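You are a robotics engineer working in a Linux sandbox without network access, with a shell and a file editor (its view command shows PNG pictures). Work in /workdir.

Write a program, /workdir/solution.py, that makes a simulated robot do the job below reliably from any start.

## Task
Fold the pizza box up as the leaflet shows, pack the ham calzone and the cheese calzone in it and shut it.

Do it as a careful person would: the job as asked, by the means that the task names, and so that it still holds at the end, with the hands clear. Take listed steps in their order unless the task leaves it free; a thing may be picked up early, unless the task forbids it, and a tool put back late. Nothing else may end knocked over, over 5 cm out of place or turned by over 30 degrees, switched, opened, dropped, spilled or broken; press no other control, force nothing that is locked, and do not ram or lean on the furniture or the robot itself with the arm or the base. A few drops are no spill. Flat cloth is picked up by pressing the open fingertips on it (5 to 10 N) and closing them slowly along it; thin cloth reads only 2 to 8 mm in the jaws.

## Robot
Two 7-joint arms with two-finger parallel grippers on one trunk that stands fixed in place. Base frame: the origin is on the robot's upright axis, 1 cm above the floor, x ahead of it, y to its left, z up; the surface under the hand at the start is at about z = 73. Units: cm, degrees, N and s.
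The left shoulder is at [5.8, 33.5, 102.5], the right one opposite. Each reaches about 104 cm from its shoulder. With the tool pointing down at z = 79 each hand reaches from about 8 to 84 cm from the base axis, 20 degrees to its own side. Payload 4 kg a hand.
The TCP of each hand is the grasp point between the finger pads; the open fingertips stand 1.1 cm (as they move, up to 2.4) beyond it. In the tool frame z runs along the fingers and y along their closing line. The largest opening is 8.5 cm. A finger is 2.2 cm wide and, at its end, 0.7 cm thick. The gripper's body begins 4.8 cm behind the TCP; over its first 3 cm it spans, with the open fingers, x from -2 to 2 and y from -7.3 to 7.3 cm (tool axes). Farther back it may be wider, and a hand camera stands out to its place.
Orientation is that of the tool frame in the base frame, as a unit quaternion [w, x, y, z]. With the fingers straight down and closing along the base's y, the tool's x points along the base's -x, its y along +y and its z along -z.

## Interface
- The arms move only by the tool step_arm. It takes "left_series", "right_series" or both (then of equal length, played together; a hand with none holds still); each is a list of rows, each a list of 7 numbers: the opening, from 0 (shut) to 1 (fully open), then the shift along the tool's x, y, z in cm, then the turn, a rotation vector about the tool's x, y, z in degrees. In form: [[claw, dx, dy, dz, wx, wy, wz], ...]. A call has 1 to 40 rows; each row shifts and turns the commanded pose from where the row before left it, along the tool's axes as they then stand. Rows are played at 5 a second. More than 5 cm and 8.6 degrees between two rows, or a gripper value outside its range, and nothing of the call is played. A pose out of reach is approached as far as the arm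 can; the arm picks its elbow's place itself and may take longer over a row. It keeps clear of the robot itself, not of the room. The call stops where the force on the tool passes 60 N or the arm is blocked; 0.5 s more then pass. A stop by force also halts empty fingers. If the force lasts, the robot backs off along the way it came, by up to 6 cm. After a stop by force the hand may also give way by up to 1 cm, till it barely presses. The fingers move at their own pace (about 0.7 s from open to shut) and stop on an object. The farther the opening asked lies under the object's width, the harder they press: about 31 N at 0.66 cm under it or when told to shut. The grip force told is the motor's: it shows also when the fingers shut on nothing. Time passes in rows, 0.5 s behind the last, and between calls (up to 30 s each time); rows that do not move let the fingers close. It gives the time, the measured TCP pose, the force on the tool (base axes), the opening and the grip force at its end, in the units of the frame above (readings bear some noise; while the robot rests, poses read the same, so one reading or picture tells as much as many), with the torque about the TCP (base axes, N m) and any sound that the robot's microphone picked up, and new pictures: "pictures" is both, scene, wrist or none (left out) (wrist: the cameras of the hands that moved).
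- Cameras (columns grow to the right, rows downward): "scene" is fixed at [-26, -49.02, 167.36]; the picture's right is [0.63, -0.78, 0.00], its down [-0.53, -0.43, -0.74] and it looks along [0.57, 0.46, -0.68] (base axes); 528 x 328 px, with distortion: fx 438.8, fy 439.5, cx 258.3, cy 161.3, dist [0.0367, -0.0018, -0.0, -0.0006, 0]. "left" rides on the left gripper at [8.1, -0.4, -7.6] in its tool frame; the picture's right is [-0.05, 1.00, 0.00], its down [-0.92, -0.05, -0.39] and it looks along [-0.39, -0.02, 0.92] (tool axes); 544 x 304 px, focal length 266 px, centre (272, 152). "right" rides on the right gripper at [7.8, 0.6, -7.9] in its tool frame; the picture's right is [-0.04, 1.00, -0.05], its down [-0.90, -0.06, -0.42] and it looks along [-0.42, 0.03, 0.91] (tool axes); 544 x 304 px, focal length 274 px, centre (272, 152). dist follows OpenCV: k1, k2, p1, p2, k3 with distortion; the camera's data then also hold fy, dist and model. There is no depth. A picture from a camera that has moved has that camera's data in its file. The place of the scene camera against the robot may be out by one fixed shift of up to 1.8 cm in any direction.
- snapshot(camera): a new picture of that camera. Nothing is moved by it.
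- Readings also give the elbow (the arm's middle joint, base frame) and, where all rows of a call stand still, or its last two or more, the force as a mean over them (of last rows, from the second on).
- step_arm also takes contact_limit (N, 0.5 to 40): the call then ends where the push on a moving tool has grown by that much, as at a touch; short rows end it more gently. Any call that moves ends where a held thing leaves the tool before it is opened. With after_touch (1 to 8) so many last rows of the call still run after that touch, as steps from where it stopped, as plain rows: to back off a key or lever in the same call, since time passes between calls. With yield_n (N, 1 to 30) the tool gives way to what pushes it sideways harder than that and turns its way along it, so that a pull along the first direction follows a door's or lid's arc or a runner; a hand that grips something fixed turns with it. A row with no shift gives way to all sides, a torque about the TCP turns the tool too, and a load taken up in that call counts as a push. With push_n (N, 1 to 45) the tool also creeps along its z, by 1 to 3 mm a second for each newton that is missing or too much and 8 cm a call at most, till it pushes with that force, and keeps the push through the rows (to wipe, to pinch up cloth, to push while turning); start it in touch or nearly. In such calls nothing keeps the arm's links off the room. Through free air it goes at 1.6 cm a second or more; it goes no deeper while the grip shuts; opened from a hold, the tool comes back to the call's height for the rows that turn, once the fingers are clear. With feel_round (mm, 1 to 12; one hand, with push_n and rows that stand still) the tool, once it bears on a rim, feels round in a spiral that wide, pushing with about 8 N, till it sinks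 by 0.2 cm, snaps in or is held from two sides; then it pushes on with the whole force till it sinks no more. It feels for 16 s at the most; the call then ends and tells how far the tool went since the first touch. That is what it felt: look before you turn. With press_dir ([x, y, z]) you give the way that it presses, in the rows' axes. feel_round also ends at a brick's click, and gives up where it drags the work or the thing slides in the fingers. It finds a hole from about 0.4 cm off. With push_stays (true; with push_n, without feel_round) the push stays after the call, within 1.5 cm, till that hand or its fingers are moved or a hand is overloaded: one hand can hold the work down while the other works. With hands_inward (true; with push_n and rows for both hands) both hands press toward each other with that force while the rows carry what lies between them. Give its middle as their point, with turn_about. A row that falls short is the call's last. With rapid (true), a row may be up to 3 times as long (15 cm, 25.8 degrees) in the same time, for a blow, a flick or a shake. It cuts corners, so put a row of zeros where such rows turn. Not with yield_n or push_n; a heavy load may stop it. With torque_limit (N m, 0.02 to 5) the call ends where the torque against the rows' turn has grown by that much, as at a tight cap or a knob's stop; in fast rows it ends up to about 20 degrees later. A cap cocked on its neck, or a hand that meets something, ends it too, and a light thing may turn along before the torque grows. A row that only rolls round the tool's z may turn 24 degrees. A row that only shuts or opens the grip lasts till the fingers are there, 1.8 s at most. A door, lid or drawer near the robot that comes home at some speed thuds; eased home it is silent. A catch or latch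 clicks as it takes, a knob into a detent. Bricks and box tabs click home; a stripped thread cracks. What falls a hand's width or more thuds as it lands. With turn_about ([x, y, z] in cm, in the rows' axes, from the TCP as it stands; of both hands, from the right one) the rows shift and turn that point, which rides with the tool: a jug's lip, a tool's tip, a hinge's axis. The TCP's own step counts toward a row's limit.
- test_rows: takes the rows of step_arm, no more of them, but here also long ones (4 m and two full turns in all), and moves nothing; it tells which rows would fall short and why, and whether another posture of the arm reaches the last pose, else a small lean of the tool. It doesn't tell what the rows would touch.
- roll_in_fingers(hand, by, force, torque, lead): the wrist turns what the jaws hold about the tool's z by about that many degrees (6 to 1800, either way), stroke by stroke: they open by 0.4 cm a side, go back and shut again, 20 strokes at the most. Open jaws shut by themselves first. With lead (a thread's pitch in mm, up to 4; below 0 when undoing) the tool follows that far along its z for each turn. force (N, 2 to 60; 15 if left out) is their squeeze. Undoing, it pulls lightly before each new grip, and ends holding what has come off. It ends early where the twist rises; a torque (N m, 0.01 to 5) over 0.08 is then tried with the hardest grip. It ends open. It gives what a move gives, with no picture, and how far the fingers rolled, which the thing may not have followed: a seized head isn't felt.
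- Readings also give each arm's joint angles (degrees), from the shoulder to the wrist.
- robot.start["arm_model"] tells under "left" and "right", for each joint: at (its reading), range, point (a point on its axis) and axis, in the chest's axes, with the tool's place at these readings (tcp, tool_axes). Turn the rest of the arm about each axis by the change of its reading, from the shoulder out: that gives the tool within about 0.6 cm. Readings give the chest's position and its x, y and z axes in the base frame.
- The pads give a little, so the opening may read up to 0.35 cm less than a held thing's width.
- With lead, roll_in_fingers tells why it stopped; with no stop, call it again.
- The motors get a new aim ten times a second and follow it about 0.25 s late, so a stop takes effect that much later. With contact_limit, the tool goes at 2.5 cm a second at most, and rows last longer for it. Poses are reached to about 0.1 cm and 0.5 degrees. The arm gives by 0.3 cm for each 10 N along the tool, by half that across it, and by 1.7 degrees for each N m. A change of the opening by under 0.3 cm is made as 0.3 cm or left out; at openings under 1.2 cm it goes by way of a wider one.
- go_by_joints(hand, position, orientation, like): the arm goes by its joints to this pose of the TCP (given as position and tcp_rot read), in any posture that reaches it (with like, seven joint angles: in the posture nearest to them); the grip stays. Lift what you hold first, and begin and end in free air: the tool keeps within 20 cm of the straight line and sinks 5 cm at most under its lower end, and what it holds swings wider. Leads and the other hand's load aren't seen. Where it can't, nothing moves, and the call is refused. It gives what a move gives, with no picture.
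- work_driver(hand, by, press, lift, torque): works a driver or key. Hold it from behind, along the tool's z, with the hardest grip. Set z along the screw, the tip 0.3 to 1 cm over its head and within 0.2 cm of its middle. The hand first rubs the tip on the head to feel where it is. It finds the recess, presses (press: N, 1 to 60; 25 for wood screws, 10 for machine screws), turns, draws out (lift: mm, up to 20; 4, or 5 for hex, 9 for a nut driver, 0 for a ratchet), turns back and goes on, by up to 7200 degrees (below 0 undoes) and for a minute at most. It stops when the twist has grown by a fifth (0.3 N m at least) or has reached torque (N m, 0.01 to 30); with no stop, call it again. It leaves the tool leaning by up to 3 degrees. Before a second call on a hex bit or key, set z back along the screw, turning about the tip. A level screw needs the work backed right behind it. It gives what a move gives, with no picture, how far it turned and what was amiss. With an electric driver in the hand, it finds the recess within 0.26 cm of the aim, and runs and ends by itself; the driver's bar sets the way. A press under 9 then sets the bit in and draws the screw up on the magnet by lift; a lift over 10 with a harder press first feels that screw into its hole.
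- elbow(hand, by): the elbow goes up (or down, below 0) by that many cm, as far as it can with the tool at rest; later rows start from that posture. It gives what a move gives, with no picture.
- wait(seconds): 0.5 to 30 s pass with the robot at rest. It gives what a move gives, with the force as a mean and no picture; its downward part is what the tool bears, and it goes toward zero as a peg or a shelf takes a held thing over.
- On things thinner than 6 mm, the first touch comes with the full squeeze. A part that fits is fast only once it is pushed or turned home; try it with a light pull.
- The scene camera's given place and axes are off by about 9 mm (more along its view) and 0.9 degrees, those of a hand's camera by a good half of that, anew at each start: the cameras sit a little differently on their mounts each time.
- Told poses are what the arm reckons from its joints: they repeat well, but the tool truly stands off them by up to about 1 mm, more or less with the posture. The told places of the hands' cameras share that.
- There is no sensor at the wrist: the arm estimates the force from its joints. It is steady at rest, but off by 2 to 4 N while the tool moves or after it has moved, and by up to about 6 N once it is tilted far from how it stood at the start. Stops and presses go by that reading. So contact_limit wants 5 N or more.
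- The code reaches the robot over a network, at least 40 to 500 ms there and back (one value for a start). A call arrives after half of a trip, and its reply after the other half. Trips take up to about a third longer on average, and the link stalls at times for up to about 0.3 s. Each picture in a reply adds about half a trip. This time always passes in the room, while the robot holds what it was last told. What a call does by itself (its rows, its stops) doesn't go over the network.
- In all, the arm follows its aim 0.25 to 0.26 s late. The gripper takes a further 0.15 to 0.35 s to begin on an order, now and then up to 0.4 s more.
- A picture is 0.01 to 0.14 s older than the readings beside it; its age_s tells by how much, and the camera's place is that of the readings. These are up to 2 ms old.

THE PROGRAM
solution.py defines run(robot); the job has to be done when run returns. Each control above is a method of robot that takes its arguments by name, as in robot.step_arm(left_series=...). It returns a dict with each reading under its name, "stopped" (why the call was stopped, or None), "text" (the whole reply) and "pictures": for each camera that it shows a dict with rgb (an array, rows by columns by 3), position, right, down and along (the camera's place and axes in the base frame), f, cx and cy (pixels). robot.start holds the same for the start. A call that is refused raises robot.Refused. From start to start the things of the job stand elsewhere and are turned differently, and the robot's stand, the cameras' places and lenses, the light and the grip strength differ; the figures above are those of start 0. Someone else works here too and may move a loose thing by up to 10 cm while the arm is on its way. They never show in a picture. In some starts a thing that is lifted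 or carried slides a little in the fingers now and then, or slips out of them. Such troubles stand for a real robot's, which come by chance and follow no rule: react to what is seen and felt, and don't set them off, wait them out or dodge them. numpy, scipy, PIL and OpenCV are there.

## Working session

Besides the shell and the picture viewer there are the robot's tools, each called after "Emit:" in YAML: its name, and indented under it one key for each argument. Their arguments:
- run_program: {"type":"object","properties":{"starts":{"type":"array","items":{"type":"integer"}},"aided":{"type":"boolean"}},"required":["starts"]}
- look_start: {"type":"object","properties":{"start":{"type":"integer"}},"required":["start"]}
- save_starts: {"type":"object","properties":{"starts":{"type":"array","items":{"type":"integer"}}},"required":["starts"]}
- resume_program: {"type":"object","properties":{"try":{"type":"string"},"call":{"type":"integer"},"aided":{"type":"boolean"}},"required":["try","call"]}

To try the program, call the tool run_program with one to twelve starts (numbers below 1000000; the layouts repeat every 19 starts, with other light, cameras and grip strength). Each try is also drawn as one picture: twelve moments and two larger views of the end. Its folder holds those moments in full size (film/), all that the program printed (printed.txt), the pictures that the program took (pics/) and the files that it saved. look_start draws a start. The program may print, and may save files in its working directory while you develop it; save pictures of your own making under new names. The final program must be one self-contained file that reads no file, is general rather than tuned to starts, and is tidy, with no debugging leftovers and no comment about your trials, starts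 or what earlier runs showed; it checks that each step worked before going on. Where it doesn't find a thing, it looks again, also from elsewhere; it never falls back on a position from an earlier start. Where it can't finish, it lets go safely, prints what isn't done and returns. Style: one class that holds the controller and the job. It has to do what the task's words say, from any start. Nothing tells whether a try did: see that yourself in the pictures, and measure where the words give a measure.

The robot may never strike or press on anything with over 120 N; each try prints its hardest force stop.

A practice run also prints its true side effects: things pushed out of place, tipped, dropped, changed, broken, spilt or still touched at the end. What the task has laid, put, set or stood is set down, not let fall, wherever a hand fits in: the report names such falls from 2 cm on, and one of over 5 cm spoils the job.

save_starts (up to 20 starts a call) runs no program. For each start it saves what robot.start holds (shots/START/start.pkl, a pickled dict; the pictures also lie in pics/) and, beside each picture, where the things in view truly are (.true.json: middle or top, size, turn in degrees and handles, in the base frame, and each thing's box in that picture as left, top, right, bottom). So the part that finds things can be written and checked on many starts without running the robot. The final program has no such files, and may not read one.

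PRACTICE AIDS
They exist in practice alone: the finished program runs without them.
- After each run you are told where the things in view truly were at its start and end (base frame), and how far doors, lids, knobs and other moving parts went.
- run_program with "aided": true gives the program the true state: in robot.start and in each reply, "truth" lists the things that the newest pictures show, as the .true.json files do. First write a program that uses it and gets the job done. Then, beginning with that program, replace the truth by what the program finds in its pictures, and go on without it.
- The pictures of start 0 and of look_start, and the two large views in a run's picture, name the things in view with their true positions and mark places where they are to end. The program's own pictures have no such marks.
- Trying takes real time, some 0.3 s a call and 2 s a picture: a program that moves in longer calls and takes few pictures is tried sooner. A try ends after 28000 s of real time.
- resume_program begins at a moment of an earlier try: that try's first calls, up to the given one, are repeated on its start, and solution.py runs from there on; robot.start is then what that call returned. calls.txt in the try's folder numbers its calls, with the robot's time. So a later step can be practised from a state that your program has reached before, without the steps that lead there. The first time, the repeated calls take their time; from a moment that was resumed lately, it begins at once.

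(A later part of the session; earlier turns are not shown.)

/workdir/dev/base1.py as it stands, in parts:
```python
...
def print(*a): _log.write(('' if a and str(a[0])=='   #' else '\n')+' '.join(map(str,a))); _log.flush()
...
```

```bash
cd /workdir && cat src/70_job.py; cat dev/dbg.py dev/full.py dev/brief.py dev/res.sh dev/off.py dev/mk.py dev/ed.py
```

```text
    # ---- Packing ----

    @staticmethod
    def rim_of(place, yaw):
        return place + CALZONE @ turn(Z, -yaw)

    def carry_poses(self, calzone, berth, grip, spin, high):
        """The calzone's places and yaws on its way into the box, and the poses of the hand that holds it."""
        start, goal = calzone.place, self.to_base(berth + Z * 0.1)
        aloft = [((start + (goal - start) * part) * (1, 1, 0) + Z * (self.table + high), part) for part in np.linspace(0, 1, 7)]
        way = [(place, calzone.yaw + spin * part) for place, part in
               [(start + Z * 9, 0), (start, 0), *aloft, (goal + Z * 4, 1), (goal, 1)]]
        tips = (grip[0, 2], 0, 0.2 + abs(grip[2, :2]) @ (FINGER_WIDTH / 2, 2.4))
        return way, [self.jaws(self.to_box(place + turn(Z, yaw) @ tips), turn(Z, yaw - self.box[2]) @ grip, 4.5)[:2]
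                     for place, yaw in way]

    def plan_carry(self, calzone, berth, others):
        """Plans a grip across the calzone and a way into the box that touches neither card nor other food."""
        food = np.reshape([self.rim_of(other.place, other.yaw) for other in others], (-1, 3))
        card, strokes = self.to_base(self.card_points(self.folds)), []
        for heading, lean, tilt, yaw, high in product((0, 180), (0, -15, 15, -28, 28, -38, 38), (0, -8, 8), (90, 270), (6.3, 22)):
            spin = (self.box[2] + yaw - calzone.yaw + 180) % 360 - 180
            tag = turn(X, tilt) @ attitude(heading, lean), spin, high
            way, poses = self.carry_poses(calzone, berth, *tag)
            balls = np.array([place + HAND_BALLS[:, :3] @ axes.T for place, axes in poses])
            swept = np.vstack([self.rim_of(*each) for each in way[2:-2]])
            gap = min(self.gap(balls, np.vstack([card, food + Z * 2]), 0.3, first=2).min(), norm(swept[:, None] - card).min() - 1)
            if gap > 0.3:
                strokes.append((poses, (lean / 20) ** 2 + abs(tilt) / 4 + abs(spin) / 120 + high / 4, tag))
        plan = self.plan_solo(strokes)
        fingers = calzone.place + np.outer((-3.4, 3.4), turn(Z, calzone.yaw) @ Y)
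        plan.cost += 10 * max(0, 2 - norm(fingers[:, None] - food).min(initial=9))
        return plan

    def pack_one(self, calzone, berth, plan):
        self.take_places(plan)
        hand = plan.hand
        self.set_jaws(hand, 6.2)
        near = self.find_calzones(self.view(hand), calzone.place, 2.5, calzone.place[2] - self.table)
        if not near or cos(near[0].yaw - calzone.yaw) < 0.96:
            raise RuntimeError("a calzone is not where it was")
        grip, spin, high = plan.tag
        poses = self.carry_poses(near[0], berth, grip, spin + (calzone.yaw - near[0].yaw + 180) % 360 - 180, high)[1]
        self.glide(hand, [(poses[1][0] + Z * 3, poses[1][1])], pace=1.5)
        if not self.glide(hand, poses[1:2], pace=0.4, contact_limit=6):
            raise RuntimeError("the fingers do not fit round a calzone")
        self.gripping = hand
        for width in (5.2, 4.65, 4.2, 3.8):
            self.set_jaws(hand, width)
            if self.reading[hand + "_finger_force"] > 2.2:
                break
        if not self.glide(hand, poses[2:], pace=1, rest=1):
            raise RuntimeError("a calzone slipped from the fingers")
        self.let_go()
        self.glide(hand, [poses[-2]], pace=1)

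    def loose_calzones(self, wanted):
        """Looks where the food lay, and then all over the table, for calzones outside the box."""
        for headings in (None, (0, 180), (90, 270)):
            if headings:
                self.find_food([self.look(HANDS, self.table_middle, 52, headings)])
            found = []
            for patch in self.patches:
                view = self.look(HANDS, patch, 34)
                self.find_food([view])
                for calzone in self.find_calzones(view, patch, 16, BOARD):
                    calzone.place[2] -= BOARD * (self.distance(calzone.place, "board") > 0)
                    outside = abs(self.to_box(calzone.place)[:2]).max() > HALF and self.on_table(calzone.place)
                    if outside and all(norm(calzone.place - other.place) > 4 for other in found):
                        found.append(calzone)
            if len(found) >= wanted or found and headings:
                return sorted(found, key=lambda calzone: -calzone.score)[:wanted]
        raise RuntimeError("a calzone cannot be found")

    def pack(self):
        """Brings each calzone to a berth in the box; one that lies badly in it is laid anew first."""
        trouble = "they do not come to lie in the box"
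        for _ in range(8):
            inside = self.find_calzones(self.inspect(), self.box, 6, CARD)
            rims = [self.to_box(self.rim_of(each.place, each.yaw)) for each in inside]
            if len(inside) == 2 and all(abs(rim[:, :2] - (0, 0.7)).max() < 6.6 for rim in rims):
                return
            askew = [each for each, rim in zip(inside, rims) if abs(abs(rim[:, 0]) - 3.1).max() > 3.2 or rim[:, 1].min() < -5.9]
            try:
                loose = askew or self.loose_calzones(2 - len(inside))
                self.obstacles = {name: planes for name, planes in self.obstacles.items() if "food" not in name}
                options = []
                for calzone, berth in product(loose, BERTHS):
                    others = [other for other in inside + loose if other is not calzone]
                    if all(norm(other.place - self.to_base(berth)) > 3.5 for other in others):
                        options.append((calzone, berth, self.plan_carry(calzone, berth, others)))
                self.pack_one(*min(options, key=lambda option: option[2].cost))
            except RuntimeError as error:
                trouble = self.note(error)
        raise RuntimeError(f"the calzones are not packed: {trouble}")

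    # ---- The job ----

    def survey(self, pictures):
        """Finds the blank and the room, and calibrates the hand cameras on the blank and on a touch of it."""
        views = [self.view(camera, pictures.get(camera)) for camera in (*HANDS, "scene")]
        if not self.search_box(views, calibrate=True, table_doubt=1):
            raise RuntimeError("the blank cannot be found")
        left, wall = self.find_wall(views[:1])
        self.obstacles = {"wall": np.array([wall]), "unexplored": np.array([(*Z, self.table + STOVE_HEIGHT)])}
        self.table_middle = self.to_base((0, 0, 0)) + turn(Z, left) @ (self.box[:2] @ wall[:2] - wall[3] - 34, -6, 0)
        views = [self.look(["left"], self.table_middle, 52, [left + angle]) for angle in (90, 0)]
        if self.fit_box(views, calibrate=True, table_doubt=1) < 0.75:
            raise RuntimeError("the blank does not lie still")
        self.find_room(views)
        views += [self.look(["left"], self.to_base((0, 6, 0)), 36, (-30, 0)), self.look(["right"], self.to_base((0, 6, 0)), 36)]
        self.perform(self.touch_blank())
        if self.fit_box(views, calibrate=True) < 0.75 or min(self.fit_box([view]) for view in views[::-1]) < 0.65:
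            raise RuntimeError("the blank does not lie still")
        self.find_room(views)

    def touch_blank(self):
        """Feels how high the table is."""
        strokes = [([self.finger((0, y, high), attitude(heading)) for high in (10, -1.5)], abs(y) / 10, None)
                   for heading, y in product(range(0, 360, 45), (-5, 0, 10, 20)) if self.on_table(self.to_base((0, y, 0)), 2)]
        plan = self.plan_solo(strokes)
        hand, _ = yield plan
        place, axes = plan.poses[1]
        self.glide(hand, [(place + Z * 3.5, axes)])
        if self.glide(hand, [(place, axes)], pace=0.15, contact_limit=6):
            raise RuntimeError("the finger does not reach the table")
        self.table = self.pose(hand)[0][2] - TIP - CARD

    def step(self, name):
        steps = {"inner": self.crease_inner_wall, "front": self.raise_front, "top": self.roll_inner_wall,
                 "flap": self.raise_flap, "back": self.crease_back, "lid": self.raise_back, "shut": self.shut_lid}
        for sx in (-1, 1):
            steps |= {f"side{sx}": partial(self.raise_side, sx), f"wing{sx}": partial(self.raise_wing, sx)}
            steps |= {f"ear{sx}{sy}": partial(self.turn_ear, sx, sy) for sy in (-1, 1)}
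        return steps[name]()

    def perform(self, step, plan=None):
        plan = plan or next(step)
        self.take_places(plan)
        self.track_box(HANDS if plan.pin else [plan.hand])
        with suppress(StopIteration):
            step.send((plan.hand, plan.tag))
        self.free_hands()

    def after(self, name):
        """The fold angles that a step is expected to leave."""
        if name == "shut":
            return dict.fromkeys(self.folds, 90.0)
        return self.folds | {name: RESTS[name]} | FOLLOWERS.get(name, {})

    def effort(self, due, later, box, limit=np.inf):
        """How awkward the steps that are due, and a little the later ones, would be with the box at this pose."""
        kept, self.box, effort = (self.box, self.folds), box, 0
        for name in due + later:
            if effort < limit:
                cost, self.folds = next(self.step(name)).cost, self.after(name)
                effort = max(effort, cost) if name in due else effort + np.clip(cost - AWKWARD + 1, 0, 1)
        self.box, self.folds = kept
        return effort

    def slides(self, spot):
        """Yields ways to slide the box, with their tolls: short ones first that bring a box point in easy reach."""
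        card = np.vstack([along_line(outline, 3) for outline in self.panels(self.folds).values()])
        middle = np.array([(0, (card[:, 1].min() + card[:, 1].max()) / 2, 0)])
        moves = np.moveaxis(np.mgrid[-30:17:2, -36:25:2, -220:221:10], 0, -1)
        boxes = self.box + moves + self.to_base(middle) - self.spread(self.box + moves * Z, middle)[..., 0, :]
        points = self.spread(boxes, card)
        clearances = self.distance(points).min(-1)
        free = (clearances > 1.2) & self.on_table(self.spread(boxes, np.array([(0, -3, 0), (0, 7, 0)])), 4).all(-1)
        steps = norm(np.moveaxis(np.mgrid[-1:2, -1:2, -1:2], 0, -1)) * 0.06
        tolls = np.where(moves.any(-1), 99.0, 0)
        for _ in range(45):
            onward = grey_erosion(tolls, structure=-steps, mode="nearest") + np.maximum(3 - clearances, 0) / 30
            tolls = np.where(free, np.minimum(tolls, onward), tolls)
        reach = np.max([norm((self.spread(boxes, spot[None]) - self.shoulder[hand])[..., 0, :2]) for hand in HANDS], 0)
        ranks = tolls + np.maximum(reach - 60, 0) / 4 + np.maximum(5 - clearances, 0) / 2 + 12 * (~self.on_table(points)).mean(-1)
        padded = np.pad(tolls, 1, constant_values=99)
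        while ranks.min() < 99:
            cells = [np.unravel_index(ranks.argmin(), ranks.shape)]
            while tolls[cells[-1]]:
                near = padded[tuple(slice(i, i + 3) for i in cells[-1])] + np.where(steps, steps, 99)
                cells.append(tuple(np.add(cells[-1], np.unravel_index(near.argmin(), near.shape)) - 1))
            yield np.array([boxes[cell] for cell in cells[::-1]]), tolls[cells[0]]
            ranks += 2 * np.exp(-norm((moves - moves[cells[0]]) / (5, 5, 20)) ** 2)

    def make_reachable(self, due, later):
        """Slides the box to a better place if a step that is due would be awkward where it lies."""
        if self.effort(due, [], self.box) < AWKWARD:
            return
        self.find_food([self.look(HANDS, patch, 40) for patch in self.patches or [self.table_middle]])
        best, best_way = self.effort(due, later, self.box), None
        spot = Y * (-3 if due[0] in TRAY_STEPS else 3 if self.folds["flap"] else 17)
        for tries, (way, toll) in enumerate(self.slides(spot)):
            if tries > (12 if best < AWKWARD else 50):
                break
            if next(self.slide_box(way)).cost < AWKWARD:
                effort = self.effort(due, later, way[-1], best - toll) + toll
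                if effort < best:
                    best, best_way = effort, way
        if best_way is not None:
            self.perform(self.slide_box(best_way))
            self.inspect()

    def fold(self, stage):
        """Folds the creases of one stage, the handiest first, until all are seen to stand."""
        trouble = "it springs back too far"
        for attempts_left in range(7, -1, -1):
            todo = [name for name, (_, least) in stage.items() if self.folds[name] < least]
            if not todo:
                return
            if not attempts_left:
                raise RuntimeError(f"the box is not folded ({', '.join(todo)}): {trouble}")
            phase = TRAY_STEPS if todo[0] in TRAY_STEPS else LID_STEPS
            later = phase[phase.index(list(stage)[-1]) + 1:]
            try:
                if max(self.folds["side-1"], self.folds["side1"]) > 70:
                    self.make_reachable(todo, later)
                while todo:
                    steps = {name: self.step(name) for name in todo}
                    plans = {name: next(step) for name, step in steps.items()}
                    name = min(plans, key=lambda each: plans[each].cost)
                    self.perform(steps[name], plans[name])
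                    self.folds = self.after(name)
                    todo.remove(name)
            except RuntimeError as error:
                trouble = self.note(error)
            self.inspect(stage)

    def shut(self):
        trouble = "it springs open"
        for _ in range(5):
            self.make_reachable(["shut"], [])
            self.pack()
            try:
                self.perform(self.step("shut"))
                self.folds = self.after("shut")
            except RuntimeError as error:
                trouble = self.note(error)
            self.inspect(["shut"])
            if self.folds["back"] + self.folds["lid"] > 172:
                return
        raise RuntimeError(f"the lid is not shut: {trouble}")

    def do_job(self):
        try:
            self.survey(self.robot.start["pictures"])
        except RuntimeError as error:
            self.note(error)
            self.survey({})
        for stage in STAGES:
            self.fold(stage)
        self.shut()

    def note(self, error):
        return error


def run(robot):
    packer = PizzaBoxPacker(robot)
    try:
        packer.do_job()
    except (RuntimeError, robot.Refused) as error:
        print(f"The job is not done: {error}.")
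        with suppress(RuntimeError, robot.Refused):
            packer.free_hands()

import pickle, base64, traceback, time
np.set_printoptions(precision=1,suppress=True,linewidth=200)
_log=open('log.txt','w'); _all=open('all.txt','w')
def log(*a,both=True):
    for f in (_log,_all) if both else (_all,): f.write(' '.join(map(str,a))+'\n'); f.flush()
SH={'left side':'LS','right side':'RS','left front ear':'LFE','right front ear':'RFE','left back ear':'LBE','right back ear':'RBE','front wall':'FW','wall top':'WT','inner wall':'IW','back wall':'BW','lid':'LID','left lid wing':'LW','right lid wing':'RW','lid flap':'FL'}
class Spy:
    def __init__(s,r): s.r=r; s.start=r.start; s.Refused=r.Refused; s.n=0; s.T={}; s.shown={}; s.job=None; s.loud=False; s.see(r.start)
    def see(s,rep):
        s.new={t['name'].replace('pizza box ',''):t for t in rep.get('truth') or []}; s.T.update(s.new)
    def changes(s):
        out=[]
        for k,v in SH.items():
            if k in s.new and abs(s.new[k]['now']-s.shown.get(k,0))>1.5: s.shown[k]=s.new[k]['now']; out.append(f"{v}={s.shown[k]:.0f}")
        for k in ('pizza box','ham calzone','cheese calzone'):
            b=s.new.get(k)
            if b:
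                v=np.array([*b['centre'],b['yaw'],b['tilt']])
                if (abs(v-s.shown.get(k,0))>[.15,.15,.15,1.5,1.5]).any(): s.shown[k]=v; out.append(f'{k[:3]}{v}')
        return ' '.join(out)
    def __getattr__(s,name):
        def call(**kw):
            g=''
            if name=='go_by_joints':
                j=s.job; h=kw['hand']; B=j.balls(h,*j.place_arm(h,np.linspace(j.posture(h)[0],kw['like'],12))); O=j.balls_now(OTHER[h])
                g='gaps '+' '.join(f'{v[0]:.1f}/{v.min():.1f}/{v[-1]:.1f}' for v in (j.gap(B,O[k:],RADII[k:],k) for k in (0,14)))
            try: rep=getattr(s.r,name)(**kw)
            except s.Refused as e: log('REFUSED',name,g or str(e)[:150]); raise
            s.n+=1; s.see(rep); j=s.job; out=f"{s.n} {name[:4]} t={rep.get('t')}"
            for h in HANDS:
                if (h+'_series' in kw or kw.get('hand')==h) and h+'_position' in rep:
                    R=Rotation.from_quat(np.roll(rep[h+'_tcp_rot'],-1)).as_matrix(); p=np.array(rep[h+'_position']); w=rep[h+'_width']
                    tip=TIP+5.715*(np.sqrt(1-(w/11.43-0.103)**2)-0.9947)
                    out+=f" {h[0]}{j.to_box(p+R[:,2]*tip)} F{np.round(rep[h+'_wrist_force']@turn(Z,j.box[2])).astype(int)}"+(f" w{w} g{rep[h+'_finger_force']:.0f}" if w>0.05 else '')
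            if j.pinning and j.pinning+'_position' in rep:
                d=(rep[j.pinning+'_position']-j.aim[j.pinning][0])@turn(Z,j.box[2])
                if abs(d-s.shown.get('d',0)).max()>.15: s.shown['d']=d; out+=f' pin{d}'
            ex={k:v for k,v in rep.items() if k not in ('text','taken','t','truth','pictures','chest position','chest axes','head pan, tilt') and v is not None and not k.startswith(('left_','right_'))}
            ex={k[:150]:str(v)[:90] for k,v in ex.items() if 'stopped in' not in k and 'joints allow' not in k}
            log(out,g,'#',s.changes(),ex or '',both=s.loud or any('so far' not in k and 'left the tool' not in v and not ('changed by as much' in v and s.n<25) for k,v in ex.items()))
            return rep
        return call
class Dbg(PizzaBoxPacker):
    def __init__(s,robot):
        spy=Spy(robot); spy.job=s
        if STATE:
            d=pickle.loads(base64.b64decode(STATE)); spy.n=d.pop('n'); spy.T=d.pop('T')|spy.T; s.__dict__.update(d); s.robot=spy
            s.reading=spy.wait(seconds=0.5)
        else: super().__init__(spy)
    def mark(s,tag):
        r=s.robot
        log(f'== {tag} call {r.n} t={s.reading["t"]} box{s.box}',' '.join(f"{v}={r.T[k]['now']:.0f}"+'?'*(k not in r.new) for k,v in SH.items() if k in r.T and abs(r.T[k]['now'])>1))
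        pickle.dump({k:v for k,v in s.__dict__.items() if k not in('robot','reading')}|{'n':r.n,'T':r.T},open(f'state{r.n}.pkl','wb'))
    def snap(s,*cams):
        for c in cams or ('scene',): s.robot.snapshot(camera=c)
    def true_box(s):
        T=s.robot.new; b=s.robot.T['pizza box']; c=np.array(b['centre'][:2]); yaw=b['yaw']
        P={'left side':(-7.65,0),'right side':(7.65,0),'front wall':(0,-7.65),'back wall':(0,7.65)}
        A=np.array([v for k,v in P.items() if k in T]+[(0,0)]); B=np.array([T[k]['pivot'][:2] for k in P if k in T]+[c])
        if len(A)>3:
            yaw=np.degrees(np.angle((((B-B.mean(0))@[1,1j])*((A-A.mean(0))@[1,-1j])).sum())); c=B.mean(0)-turn(Z,yaw)[:2,:2]@A.mean(0)
        return np.array([*c,yaw])
class Stop(Exception): pass
class Shadow(Dbg):
    patience=0
    def err(s):
        if 'pizza box' not in s.robot.new: return '[?]'
        d=(s.box-s.true_box()+180)%360-180; d[:2]=(d*(1,1,0)@turn(Z,s.box[2]))[:2]; return str(d)
    def ferr(s,names=None):
        T=s.robot.new; return ' '.join(f"{SH[v]}={s.folds[k]:.0f}/{T[v]['now']:.0f}" for k,v in NM.items() if v in T and (k in (names or ()) or abs(s.folds[k]-T[v]['now'])>8))
    def note(s,e):
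        tb=traceback.extract_tb(e.__traceback__); log('!!',s.robot.n,str(e)[:110],'<',' '.join(f.name for f in tb[1:]))
        s.patience-='work is out of reach' not in str(e)
        if s.patience<0: s.snap('scene'); raise Stop()
        return e
    def fit_box(s,views,**k):
        s.share=super().fit_box(views,**k); return s.share
    def view(s,*a):
        v=super().view(*a)
        if len(a)<2 or not a[1]: pickle.dump((s.reading|{'pictures':None},s.robot.new,s.true_box(),{k:x for k,x in s.__dict__.items() if k not in('robot','reading','last') and not callable(x)}),open(f'view{s.robot.n}.pkl','wb'))
        return v
    def track_box(s,hands):
        b=s.box.copy()
        try: super().track_box(hands)
        finally: log(f'  track {s.robot.n} {s.share:.2f} moved{s.box-b} err{s.err()}',both=s.share<.55 or 'pizza box' in s.robot.new and (abs((s.box-s.true_box()+180)%360-180)>(.4,.4,1.5)).any())
    def inspect(s,creases=()):
        try: return super().inspect(creases)
        finally: log(f'  inspect {s.robot.n} {s.share:.2f} err{s.err()}',s.ferr(creases)); s.save()
    def save(s):
        r=s.robot; pickle.dump({k:v for k,v in s.__dict__.items() if k not in('robot','reading','last','patience') and not callable(v)}|{'n':r.n,'T':r.T},open(f'state{r.n}.pkl','wb'))
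    def survey(s,p):
        super().survey(p); T=s.robot.T
        log(f'survey {s.robot.n} box{s.box} err{s.err()} table {s.table:.2f}/{T["pizza box"]["centre"][2]-.15:.2f}'); s.save()
    def perform(s,step,plan=None):
        plan=plan or next(step); L=step.gi_frame.f_locals
        ln=lambda a:f'{np.degrees(np.arccos(min(1,-a[2,2]))):.0f}'
        if plan.cost<np.inf: log(s.robot.n,step.__name__,*[L[k] for k in ('name','sx','sy') if k in L],L['way'][-1] if 'way' in L else '',plan.hand[0],f'c{plan.cost:.1f} lean',ln(plan.poses[-1][1]),ln(plan.pin.pose[1]) if plan.pin else '')
        super().perform(step,plan)
    def pack_one(s,c,berth,plan):
        if plan.cost<np.inf: log(s.robot.n,'pack',c.place,c.yaw,berth[0],plan.hand[0],f'c{plan.cost:.1f}',plan.tag[1:])
        super().pack_one(c,berth,plan)
NM={'side-1':'left side','side1':'right side','ear-1-1':'left front ear','ear1-1':'right front ear','ear-11':'left back ear','ear11':'right back ear','front':'front wall','top':'wall top','inner':'inner wall','back':'back wall','lid':'lid','wing-1':'left lid wing','wing1':'right lid wing','flap':'lid flap'}
def run(robot):
    try: main(robot)
    except Stop: pass
    except Exception: log('\n'.join(l[:160] for l in traceback.format_exc().split('\n') if '^^' not in l)[-700:])

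def main(robot):
    s=Shadow(robot); s.patience=2
    s.do_job(); log('DONE',s.robot.n,s.reading['t'],s.ferr(['back','lid','flap']))
"""brief.py [RUN]: compact logs"""
import sys,glob,re
n=sys.argv[1] if len(sys.argv)>1 else sorted(glob.glob('/workdir/runs/*'))[-1].split('/')[-1][:3]
for d in sorted(glob.glob(f'/workdir/runs/{n}*'),key=lambda d:int(d.split('start')[1])):
    st=int(d.split('start')[1]); o=f'--- {n} {st} L{st%19}:'
    for l in open(d+'/log.txt'):
        l=l.rstrip(); w=l.split() or ['']
        if ' lean ' in l:
            c=float(re.search(r' c(-?[\d.]+) ',l)[1])
            if w[1]=='slide_box': o+=f" {w[0]}MOVE{[round(float(x)) for x in l[l.index('[')+1:l.index(']')].split()]}".replace(', ',',')
            elif c>5: o+=f' {w[0]}{w[2] if w[1]=="raise_panel" else w[1]}:c{c:.0f}'
        elif w[0] in('inspect','track','survey'):
            e=re.search(r'err\[(.*?)\]',l)[1]; e=[abs(float(x)) for x in e.split()] if e!='?' else [0,0,0]
            bad=[m[0] for m in re.finditer(r'(\w+)=(-?\d+)/(-?\d+)',l) if abs(int(m[2])-int(m[3]))>(15 if m[1][-1]=='E' else 7)]
            k=1.7 if w[0]=='track' else 1
            if int(w[1])>15 and (max(e[:2])>.35*k or e[2]>1.3*k or bad or w[0]=='inspect' and float(w[2])<.68): o+=f" <{w[0][:3]}{w[1]} {w[2][:4]} {e} {' '.join(bad)}>"
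        elif len(w)>1 and w[1]=='pack': o+=f' {w[0]}pack'
        elif "'click, click'}" in l: o+=' click'
        elif w[0]=='DONE': o+=' '+l
        else: o+='\n   '+l.replace('perform perform ','')[:210]+'\n  '
    print(re.sub(r'\n\s*\n','\n',o))
#!/bin/bash
# res.sh RUN CALL LOUD PATIENCE: build a solution that carries on from a saved state
cd /workdir; (echo "LOUD=${3:-0}; PAT=${4:-0}"; cat dev/rest.py) > /tmp/rest.py; python3 dev/mk.py /tmp/rest.py runs/$1/state$2.pkl
"""Offline access to the views saved by Shadow."""
import sys,glob,pickle,json,time
from core import *
from PIL import Image
np.set_printoptions(precision=1,suppress=True,linewidth=200)
def load(run,n):
    d=f'/workdir/runs/{run}'; reading,T,B,D=pickle.load(open(f'{d}/view{n}.pkl','rb'))
    s=PizzaBoxPacker.__new__(PizzaBoxPacker); s.__dict__.update(D); s.reading=reading; s.T=T; s.B=B
    ns=sorted(int(f.split('view')[-1][:-4]) for f in glob.glob(d+'/view*.pkl'))
    F=sorted(glob.glob(d+'/pics/*.png'),key=lambda p:int(p.split('/')[-1].split('_')[0])); F=F[:-1] if 'scene' in F[-1] else F; f=F[ns.index(n)-len(ns)]
    pic=json.load(open(f[:-4]+'.json')); pic['rgb']=np.array(Image.open(f).convert('RGB')); s.file=f
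    s.v=s.view(f.split('_')[-1][:-4],pic); s.v.rgb=pic['rgb']
    return s
def overlay(s,v=None,k=2):
    v=v or s.v; im=cv2.resize(v.rgb,None,fx=k,fy=k,interpolation=cv2.INTER_CUBIC)
    keep,lift,_=s.seen_rims(s.to_box(v.place),s.folds)
    for p in s.project(v,s.to_base(s.rims(s.folds)[0][keep]+lift)): cv2.circle(im,tuple(np.int32((p+.5)*k)),2,(255,0,0),-1)
    return im
def sheet(ims,cols=2,out='/workdir/v/a.png'):
    ims=list(ims); ims+= [ims[0]*0]*(-len(ims)%cols)
    Image.fromarray(np.vstack([np.hstack(ims[i:i+cols]) for i in range(0,len(ims),cols)])).save(out)
"""mk.py final | mk.py EXPERIMENT.py [STATE.pkl]"""
import sys,glob,base64
s=''.join(open(f).read() for f in sorted(glob.glob('/workdir/src/*.py')))
open('/workdir/dev/core.py','w').write(s)
if len(sys.argv)>1:
    if sys.argv[1]!='final':
        st=base64.b64encode(open(sys.argv[2],'rb').read()).decode() if len(sys.argv)>2 else ''
        s+=f'\nSTATE="{st}"\n'+open('/workdir/dev/dbg.py').read()+open(sys.argv[1]).read()
    compile(s,'s','exec'); open('/workdir/solution.py','w').write(s)
def edit(p,*pairs):
    """edit('20_motion.py',(old,new),((from,upto),new),...)"""
    p=p if p[0]=='/' else '/workdir/src/'+p; s=open(p).read()
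    for a,b in pairs:
        if isinstance(a,tuple):
            i=s.index(a[0]); j=s.index(a[1],i) if a[1] else len(s); s=s[:i]+b+s[j:]
        else:
            assert s.count(a)==1,(p,a,s.count(a)); s=s.replace(a,b)
    open(p,'w').write(s)
```

```bash
cd /workdir && cat > dev/seg.py <<'E'
"""seg.py RUN PATTERN|FROM [TO]: part of all.txt"""
import sys,re
L=open(f'/workdir/runs/{sys.argv[1]}/all.txt').read().split('\n')
def tidy(l):
    l=re.sub(r" t=[\d.]+",'',l); l=re.sub(r'\s+',' ',l).replace('[ ','[').replace(' ]',']').replace('step ','')
    l=re.sub(r"\{'stopped': '([^']{0,200})'.*",lambda m:'STOP '+m[1][:50],l); l=re.sub(r"\{'[^']*so far.*",'',l); l=re.sub(r'gaps \S+ \S+','',l)
    return l[:170].rstrip(' #')
if sys.argv[2].isdigit():
    a,b=int(sys.argv[2]),int(sys.argv[3]); on=False
    for l in L:
        m=re.match(r'(\d+) ',l)
        if m: on=a<=int(m[1])<=b
        if on: print(tidy(l))
else:
    on=False; k=int(sys.argv[3]) if len(sys.argv)>3 else 1
    for l in L:
        if ' lean ' in l or ' pack ' in l and l[0]!='!':
            on=False
            if re.search(sys.argv[2],l): k-=1; on=k==0
        if on: print(tidy(l))
E
for s in 21 26 28; do echo "=== $s"; python3 dev/seg.py 058_start$s roll_inner; done
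```

```text
=== 21
180 roll_inner_wall r c3.3 lean 0 26
181 go_b l[0.3 2.4 8.9] F[-1 0 -3]
182 snap t=None
 track 182 0.98 moved[-0.2 -0.4 0.] err[-0. -0.4 -0.5]
183 l[0.3 2.8 1.6] F[-1 1 -3]
184 l[0.3 2.8 0.6] F[-13 -3 36]
185 l[0.3 2.8 0.6] F[-1 0 36] # piz[60.4 22.8 74.7 -28. 0.]
186 go_b r[2.1 -8.5 9.7] F[-1 0 0]
187 snap t=None
188 snap t=None
 track 188 0.86 moved[0.3 0.3 0.1] err[0.1 0. -0.2]
189 r[1.8 -9.3 10.8] F[0 -1 -1] w8.06 g0
190 r[2. -9.4 4.6] F[1 1 -2] w8.06 g0
191 r[1.9 -5.4 5.6] F[0 -4 -4] w6.41 g1 # LFE=87 RFE=87 FW=82
192 r[1.9 -6.5 5.4] F[-1 0 -2] w4.39 g1 # FW=81
193 r[2. -6.6 4.9] F[0 0 2] w3.6 g1 # FW=83 IW=80
194 r[2. -6.6 4.8] F[-2 -1 6] w3.46 g4 # RS=76 WT=7 IW=87
195 r[2. -6.7 4.1] F[-1 0 2] w3.1 g0 # LS=81 RS=81 LFE=89 RFE=89 FW=88 WT=13 IW=103 STOP stopped in row 3 (right hand): the held thing left
196 r[2. -6.8 3.7] F[-1 2 4] w3.13 g1 # IW=110
197 r[2. -6.6 3.1] F[-1 -1 3] w2.45 g3 # LS=84 RS=84 FW=90 WT=18 IW=115 STOP stopped in row 3 (right hand): the held thing left
198 r[2. -6.6 3.1] F[-1 2 3] w2.41 g3 # STOP stopped in row 1 (right hand): the held thing left
199 r[2. -6.7 3.] F[-1 5 7] w2.41 g3 # IW=118
200 r[2. -6.8 2.9] F[-1 6 11] w1.94 g29 # WT=24 IW=121
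201 r[2. -7. 2.9] F[-2 2 12] w1.66 g18 # LS=86 RS=86 WT=28 IW=125
202 l[0.1 2.4 1.4] F[-1 0 -4] # WT=40
203 l[0.2 2.4 8.1] F[-1 0 -4] # WT=50 IW=124
204 go_b l[-14.7 -3.3 8.2] F[0 0 -4]  # WT=58 IW=121
205 go_b l[-5.8 -6.8 8.2] F[0 -1 -4]  # LS=88 RS=88
206 l[-4.3 -7.7 6.6] F[-1 0 -2]
207 l[-4.1 -8. 5.1] F[-8 -3 36]
208 l[-4.1 -8. 5.1] F[-1 -1 43] # WT=60 IW=119
209 r[2. -7.3 2.5] F[-1 1 1] w1.66 g0 # WT=62 IW=107
210 r[2.1 -7.3 2.6] F[-1 -1 3] w0.94 g33 # IW=116
211 r[2. -7.3 2.6] F[-1 0 2] w2.52 g0 # WT=64 IW=93
212 l[-4.2 -7.7 6.5] F[1 0 -5] # WT=45 IW=107 piz[60.5 22.7 74.7 -31. 0.]
213 l[-8.9 -6. 10.4] F[0 -1 -6] # IW=105
!! 213 the tabs did not click home < perform perform roll_inner_wall seat_tabs
214 r[2.1 -7.2 7.9] F[-1 0 2] w2.52 g0 # LS=84 RS=84 LFE=83 RFE=83 FW=53 WT=33 IW=82 piz[60.7 22.9 74.7 -30. 0.]
215 r[2.1 -7.2 7.9] F[-1 0 2]
216 go_b r[12.7 -20.1 11.6] F[-1 0 -1]
217 go_b l[-4.7 -2.9 20.3] F[-1 0 -4]
218 snap t=None
 inspect 218 0.81 err[-0.1 -0.2 -0.4] RBE=74/84 WT=40/33
=== 26
197 roll_inner_wall r c3.6 lean 0 26
198 go_b r[20.7 -11.1 21.6] F[0 1 2]
199 go_b l[-0.3 2.3 8.8] F[1 -2 0]
200 snap t=None
 track 200 0.94 moved[0. -0. 0.] err[0.1 -0.1 -0.1]
201 l[-0.3 2.3 1.7] F[2 -2 -1]
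202 l[-0.3 2.3 0.6] F[-3 -4 38]
203 go_b r[-2.1 -8.9 9.7] F[0 0 2]
204 snap t=None
205 snap t=None
 track 205 0.94 moved[0. 0.1 0.1] err[-0. 0. 0.3]
206 r[-1.9 -9.5 10.7] F[0 0 1] w8.04 g0
207 r[-2.1 -9.4 4.6] F[0 0 2] w8.04 g0
208 r[-2. -5.5 5.7] F[-1 -2 -2] w6.61 g1 # LFE=86 RFE=87 FW=80
209 r[-2. -6.5 5.4] F[3 0 1] w4.37 g1
210 r[-2. -6.7 4.9] F[1 -2 3] w3.61 g1 # FW=82
211 r[-2. -6.6 4.7] F[1 -2 7] w3.33 g4 # LFE=90 FW=84 WT=7 IW=89
212 r[-2.1 -6.2 4.6] F[1 4 16] w3.16 g7 # LS=79 LFE=96 RFE=94 FW=89 IW=93
213 r[-2.1 -6.6 3.4] F[0 1 1] w2.44 g4 # LS=83 RS=83 LFE=90 RFE=90 WT=18 IW=112 STOP stopped in row 3 (right hand): the held thing left
214 r[-2.1 -6.7 3.2] F[1 2 1] w2.32 g8 # WT=20 IW=116 STOP stopped in row 3 (right hand): the held thing left
215 r[-2.1 -6.7 3.1] F[0 4 9] w2.21 g4 # IW=118
216 r[-2.1 -6.9 2.8] F[-1 3 14] w1.79 g18 # LS=86 RS=86 WT=27 IW=123
217 r[-2.1 -7.1 2.7] F[0 2 13] w1.37 g35 # WT=38 IW=125
218 l[-0.2 2.3 2.7] F[2 0 -1] # LS=87 RS=87 WT=57 IW=122
219 l[-0.1 2.2 8.] F[2 -1 0]
220 go_b l[5.8 -6.7 8.1] F[0 -1 -2]
221 l[4.9 -8.3 6.6] F[1 0 -1]
222 l[4.9 -9. 4.6] F[1 -10 28] # piz[34.4 22.4 73.2 -53. 0.]
223 l[5. -9.9 3.5] F[-1 -14 31]
224 l[5.1 -10.4 2.6] F[1 -9 44] # WT=59
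225 l[5.1 -10.5 2.5] F[-3 -2 44] # IW=120
226 r[-2.1 -7.2 2.4] F[0 0 1] w1.6 g1 pin[-0. -0. -0.1] # WT=66 IW=105
227 r[-2.1 -7.2 2.4] F[-1 1 1] w0.92 g39 # WT=68 IW=112
228 r[-2.1 -7.2 2.5] F[0 -1 3] w2.52 g0 # IW=90
229 l[4.9 -8.2 4.7] F[0 -1 -1] # WT=46 IW=108 piz[33.5 23.5 73.2 -40. 0.]
230 l[8.4 -5.7 10.4] F[0 0 -1]
!! 230 the tabs did not click home < perform perform roll_inner_wall seat_tabs
231 r[-2.2 -7. 8.5] F[0 -1 -1] w2.55 g1 # FW=86 WT=43 IW=99 piz[33.2 23.4 77.5 -43. 11.]
232 r[-2.1 -7. 8.4] F[0 -2 1] w0.92 g34 # FW=91 WT=55 IW=123 piz[34.6 22.6 78.6 -53. 5.]
233 go_b l[-7.9 20.6 21.6] F[1 -1 -1]  # WT=58 IW=121
234 go_b r[2.9 -2.5 20.2] F[0 1 1] w0.87 g32  # piz[41.4 17. 90.1 -90. 18.]
235 snap t=None
236 go_b r[30.1 1.7 11.5] F[-5 5 -2] w1.12 g38  # LBE=87 RBE=87 BW=68 LID=12 RW=3 piz[59.7 -5.4 81.6 -113. 3.]
237 go_b l[6.1 -2.7 37.8] F[-2 2 1]  # WT=60 IW=120 BW=70 LID=10
238 snap t=None
239 go_b l[-7.9 20.6 31.6] F[1 0 0]  # piz[59.8 -5.6 81.6 -113. 3.]
240 go_b r[1.8 -2.3 38.2] F[-1 2 1] w0.92 g33  # LBE=82 RBE=81 BW=2 LID=-3 piz[40.9 17.5 108.1 -90. 10.]
241 snap t=None
 inspect 241 0.25 err[-16.3 11.7 14.5] LS=78/88 LFE=82/90 RFE=81/90 FW=35/91 WT=11/59 IW=85/120
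Traceback (most recent call last):
 File "solution.py", line 1519, in run
 try: main(robot)
 File "solution.py", line 1525, in main
 s.do_job(); log('DONE',s.robot.n,s.reading['t'],s.ferr(['back','lid','flap']))
 File "solution.py", line 1398, in do_job
 self.fold(stage)
 File "solution.py", line 1374, in fold
 self.inspect(stage)
 File "solution.py", line 1502, in inspect
 try: return super().inspect(creases)
 File "solution.py", line 1041, in inspect
 raise RuntimeError("the box cannot be found")
RuntimeError: the box cannot be found


=== 28
170 roll_inner_wall r c2.4 lean 12 14
171 go_b r[-2.7 -23.6 21.6] F[-2 0 1]
172 go_b l[-0.6 2.4 8.6] F[0 0 0]
173 snap t=None
 track 173 0.92 moved[-0. -0.1 -0.] err[0.1 -0.1 0.2]
174 l[-0.6 2.4 1.4] F[1 0 0]
175 l[-0.6 2.5 0.5] F[-11 6 38]
176 l[-0.6 2.5 0.5] F[0 0 37]
177 go_b r[-1.7 -8.9 10.] F[0 2 -1]
178 snap t=None
179 snap t=None
 track 179 0.92 moved[0.1 -0. -0.4] err[0. -0.1 -0.2]
180 r[-1.9 -9.3 10.9] F[-3 0 0] w8.05 g0
181 r[-1.9 -9.4 4.8] F[-4 1 0] w8.05 g0
182 r[-1.9 -5.4 5.8] F[0 -2 -1] w6.4 g1 # LFE=87 FW=82
183 r[-1.9 -6.5 5.6] F[0 -2 -2] w4.35 g1 # RS=69 IW=73
184 r[-1.9 -6.4 5.4] F[-1 1 5] w3.55 g3 # LFE=89 FW=86 WT=7
185 r[-1.9 -6.2 5.3] F[-3 3 7] w3.55 g4 # RS=71 LFE=93 FW=89 IW=75
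186 r[-1.8 -5.7 5.6] F[-6 3 20] w3.27 g5 # RS=74 LFE=98 FW=92 IW=77
187 r[-1.8 -5.8 5.4] F[-9 4 32] w2.67 g14 # RS=75 WT=10
188 r[-1.7 -6.4 5.3] F[-11 1 38] w1.55 g18 # WT=12
189 r[-1.7 -6.7 5.3] F[-10 -3 39] w0.53 g18 # LS=78 RS=78 LFE=101 WT=19 IW=73
190 l[-0.6 2.4 1.5] F[1 0 0] # WT=21
191 l[-0.6 2.5 8.1] F[3 -1 -2]
192 go_b l[5.8 -6.5 8.2] F[2 0 -2]  # RS=80 LFE=104 WT=23 piz[61.2 14.9 73.3 8. 0.]
193 l[4.9 -8.1 6.6] F[2 1 -2]
194 l[5. -8.5 5.2] F[-3 1 28] # LS=80 WT=27 IW=68
195 l[4.9 -8.4 5.2] F[-7 4 44] # LFE=106 WT=33 IW=62
196 l[5. -8.4 5.2] F[1 0 42] # RS=82 WT=42 IW=51
197 r[-1.6 -6.5 5.3] F[-1 1 1] w1.55 g0 # LS=82 IW=54
198 r[-1.6 -6.4 5.3] F[-2 -1 0]
199 r[-1.6 -6.5 5.3] F[-1 1 -1] w2.48 g0 # LFE=103
200 l[5. -8.2 5.4] F[3 -2 -3] # RS=79 LFE=87 FW=80 WT=24 IW=80 piz[61. 16. 73.3 9. 0.]
201 l[8.3 -5.5 9.7] F[1 -1 -1]
!! 201 the tabs did not click home < perform perform roll_inner_wall seat_tabs
202 r[-1.3 -6.5 8.] F[-1 -1 1] w2.48 g0 # LFE=83 FW=54 WT=20 IW=82
203 r[-1.3 -6.5 8.] F[-1 -1 1]
204 go_b r[-26.2 -20.4 11.6] F[-1 1 1]
205 go_b l[-2.3 -1.6 20.9] F[2 0 0]
206 snap t=None
 inspect 206 0.86 err[0.1 0.2 0.2] WT=35/20
```

```bash
cd /workdir && for s in 22 29; do echo "=== $s"; python3 dev/seg.py 058_start$s roll_inner; done
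```

```text
=== 22
173 roll_inner_wall r c3.2 lean 24 14
174 go_b l[-0. 2.4 8.5] F[1 -1 3]
175 snap t=None
 track 175 1.00 moved[-0.1 -0.3 0.2] err[-0. -0.1 0.5]
176 l[-0.1 2.7 1.3] F[0 2 1]
177 l[-0. 2.7 0.5] F[-10 -4 38]
178 l[-0. 2.7 0.5] F[1 -2 38]
179 go_b r[-1.6 -8.7 10.3] F[2 2 0]
180 snap t=None
181 snap t=None
 track 181 0.88 moved[0.2 0. -0.2] err[0.1 0. 0.2]
182 r[-2.1 -9.3 11.2] F[2 2 0] w8.04 g0
183 r[-1.7 -9.4 4.9] F[2 2 0] w8.04 g0
184 r[-1.8 -5.5 5.9] F[2 -1 -2] w6.43 g2 # LFE=88 FW=82
185 r[-1.8 -6.5 5.7] F[2 3 -1] w4.32 g2 # IW=76
186 r[-1.8 -6.5 5.5] F[3 2 3] w3.65 g0 # LFE=91 FW=86
187 r[-1.9 -6.5 5.1] F[3 1 1] w3.43 g0 # RS=77 LFE=93 IW=84 STOP stopped in row 2 (right hand): the held thing left
188 r[-1.9 -6.6 5.1] F[1 3 5] w3.53 g2
189 r[-1.9 -6.2 5.3] F[-1 6 15] w3.31 g3 # LS=78 RS=79 LFE=96 FW=89 IW=88
190 r[-1.9 -6.3 5.] F[-1 5 22] w2.64 g16 # LS=80 RS=81 LFE=98 FW=92 WT=5 IW=96
191 r[-1.9 -6.5 5.] F[-3 3 27] w2.11 g22 # RS=82 LFE=96 IW=103
192 r[-1.8 -7. 4.2] F[-3 -3 24] w1.44 g25 # LS=85 RS=85 LFE=90 WT=18 IW=124
193 l[-0.3 2.6 2.] F[0 0 1] # WT=19 IW=127
194 l[-0.3 2.6 8.] F[0 -1 -1]
195 go_b l[5. -6.9 13.1] F[1 1 1]  # WT=23
196 go_b l[5. -6.9 8.] F[1 -1 1]
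197 l[4.6 -6.3 5.9] F[2 0 0]
198 l[4.8 -5.2 3.5] F[-3 11 16] # LS=87 RS=87 WT=30
199 l[4.7 -4.8 1.5] F[-3 7 29] # WT=45 IW=124
200 l[4.8 -4.7 1.4] F[-5 3 42] # WT=57 IW=122
201 r[-1.7 -7.3 3.4] F[0 2 1] w1.61 g0 pin[0. 0.1 -0.4] # LS=90 RS=90 FW=90 WT=95 IW=86 {'heard': 'click, click', 'stops so far': '3'}
202 r[-1.8 -7.3 3.5] F[1 2 1] w0.96 g29
203 r[-1.8 -7.3 3.5] F[1 3 1] w2.47 g0
204 l[4.8 -6.3 2.4] F[2 -1 1] # piz[57.6 29.4 73.9 -34. 0.]
205 l[7.2 -7.2 10.6] F[0 -1 0]
206 r[-1.7 -7.2 8.] F[0 2 0] w2.47 g0
207 r[-1.7 -7.2 7.9] F[0 2 0]
208 go_b r[-3.3 -14. 8.] F[1 4 1]
209 go_b r[-3.9 -36.5 21.7] F[0 1 0]
210 go_b l[-2.3 -4.1 20.4] F[-1 1 0]
211 snap t=None
 inspect 211 0.77 err[-0. 0.1 0.3] WT=93/94
212 go_b r[-5.9 -40.8 21.7] F[1 1 -1]
213 go_b l[22.8 -9.4 27.7] F[-1 0 4]
214 snap t=None
=== 29
165 roll_inner_wall l c1.9 lean 12 14
166 go_b r[2.3 4. 8.5] F[0 0 0]
167 snap t=None
 track 167 0.96 moved[-0.1 0.1 -0.] err[-0.1 0.1 -0.5]
168 r[2.5 4.1 1.4] F[0 0 -1]
169 r[2.5 4.1 0.4] F[3 -15 34]
170 r[2.5 4.2 0.4] F[0 -2 37]
171 go_b l[-1.6 -9. 10.] F[0 0 -1]
172 snap t=None
173 snap t=None
 track 173 0.93 moved[0.1 -0. 0.1] err[0. 0.2 -0.4]
174 l[-2. -9.5 11.] F[0 -1 -1] w8.03 g0
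175 l[-1.9 -9.5 4.7] F[-1 1 -1] w8.03 g0
176 l[-2. -5.5 5.9] F[1 -5 -3] w6.63 g1 # LFE=88 RFE=91 FW=83
177 l[-1.9 -6.6 5.6] F[0 0 0] w4.37 g1 # RS=75 RFE=88
178 l[-1.9 -6.7 5.] F[-3 -2 3] w3.59 g2 # IW=80
179 l[-1.9 -6.7 4.9] F[-2 -2 9] w3.48 g6 # RS=76 FW=85 WT=6 IW=89
180 l[-1.9 -6.4 4.7] F[-3 3 20] w3.33 g12 # LS=79 RS=79 LFE=93 RFE=93 FW=89 IW=98
181 l[-1.9 -6.7 3.6] F[0 -1 0] w2.73 g1 # LS=83 RS=83 LFE=89 RFE=89 WT=13 IW=115 STOP stopped in row 1 (left hand): the held thing left
182 l[-1.9 -6.8 3.1] F[1 2 -2] w2.37 g6 # WT=21 IW=118 STOP stopped in row 3 (left hand): the held thing left
183 l[-1.9 -6.9 3.] F[1 3 6] w2.24 g3 # IW=120
184 l[-1.9 -7. 2.7] F[1 4 12] w1.85 g20 # LS=86 RS=86 WT=29 IW=124
185 l[-1.9 -7.3 2.6] F[0 1 10] w1.4 g30 # FW=91 WT=40
186 r[2.4 4. 0.7] F[-1 0 -1] # WT=55
187 r[2.4 4. 8.] F[-1 0 -1] # LS=87 RS=87 WT=57 IW=122
188 go_b r[5.1 -6.9 8.2] F[0 -1 -1]
189 r[4. -7.6 6.4] F[-1 0 -1]
190 r[3.9 -6.9 4.7] F[1 1 29] # WT=59 IW=120
191 r[3.8 -6.6 4.5] F[0 3 41]
192 l[-1.9 -7.4 2.3] F[1 -2 -1] w1.61 g0 pin[-0. 0.1 -0.4] # LS=90 RS=89 WT=93 IW=87 {'heard': 'click, click'}
193 l[-2. -7.5 2.3] F[2 -3 -1] w0.96 g34 # WT=95 IW=86
194 l[-1.9 -7.4 2.3] F[0 -2 -1] w2.55 g0
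195 r[3.9 -7.6 5.1] F[-1 1 0] # piz[50.5 10.5 73.7 -65. 0.]
196 r[7.7 -6.4 10.9] F[-1 0 -2]
197 l[-1.9 -7.3 8.] F[1 -2 -2] w2.55 g0
198 l[-1.9 -7.3 8.] F[1 -2 -1]
199 go_b l[-24.9 0. 31.6] F[1 0 -2]
200 go_b l[-25. -0. 11.6] F[0 -1 0]
201 go_b r[0.8 -4.7 20.2] F[1 0 -1]
202 snap t=None
 inspect 202 0.78 err[-0. 0.1 -0.6] WT=93/94
```

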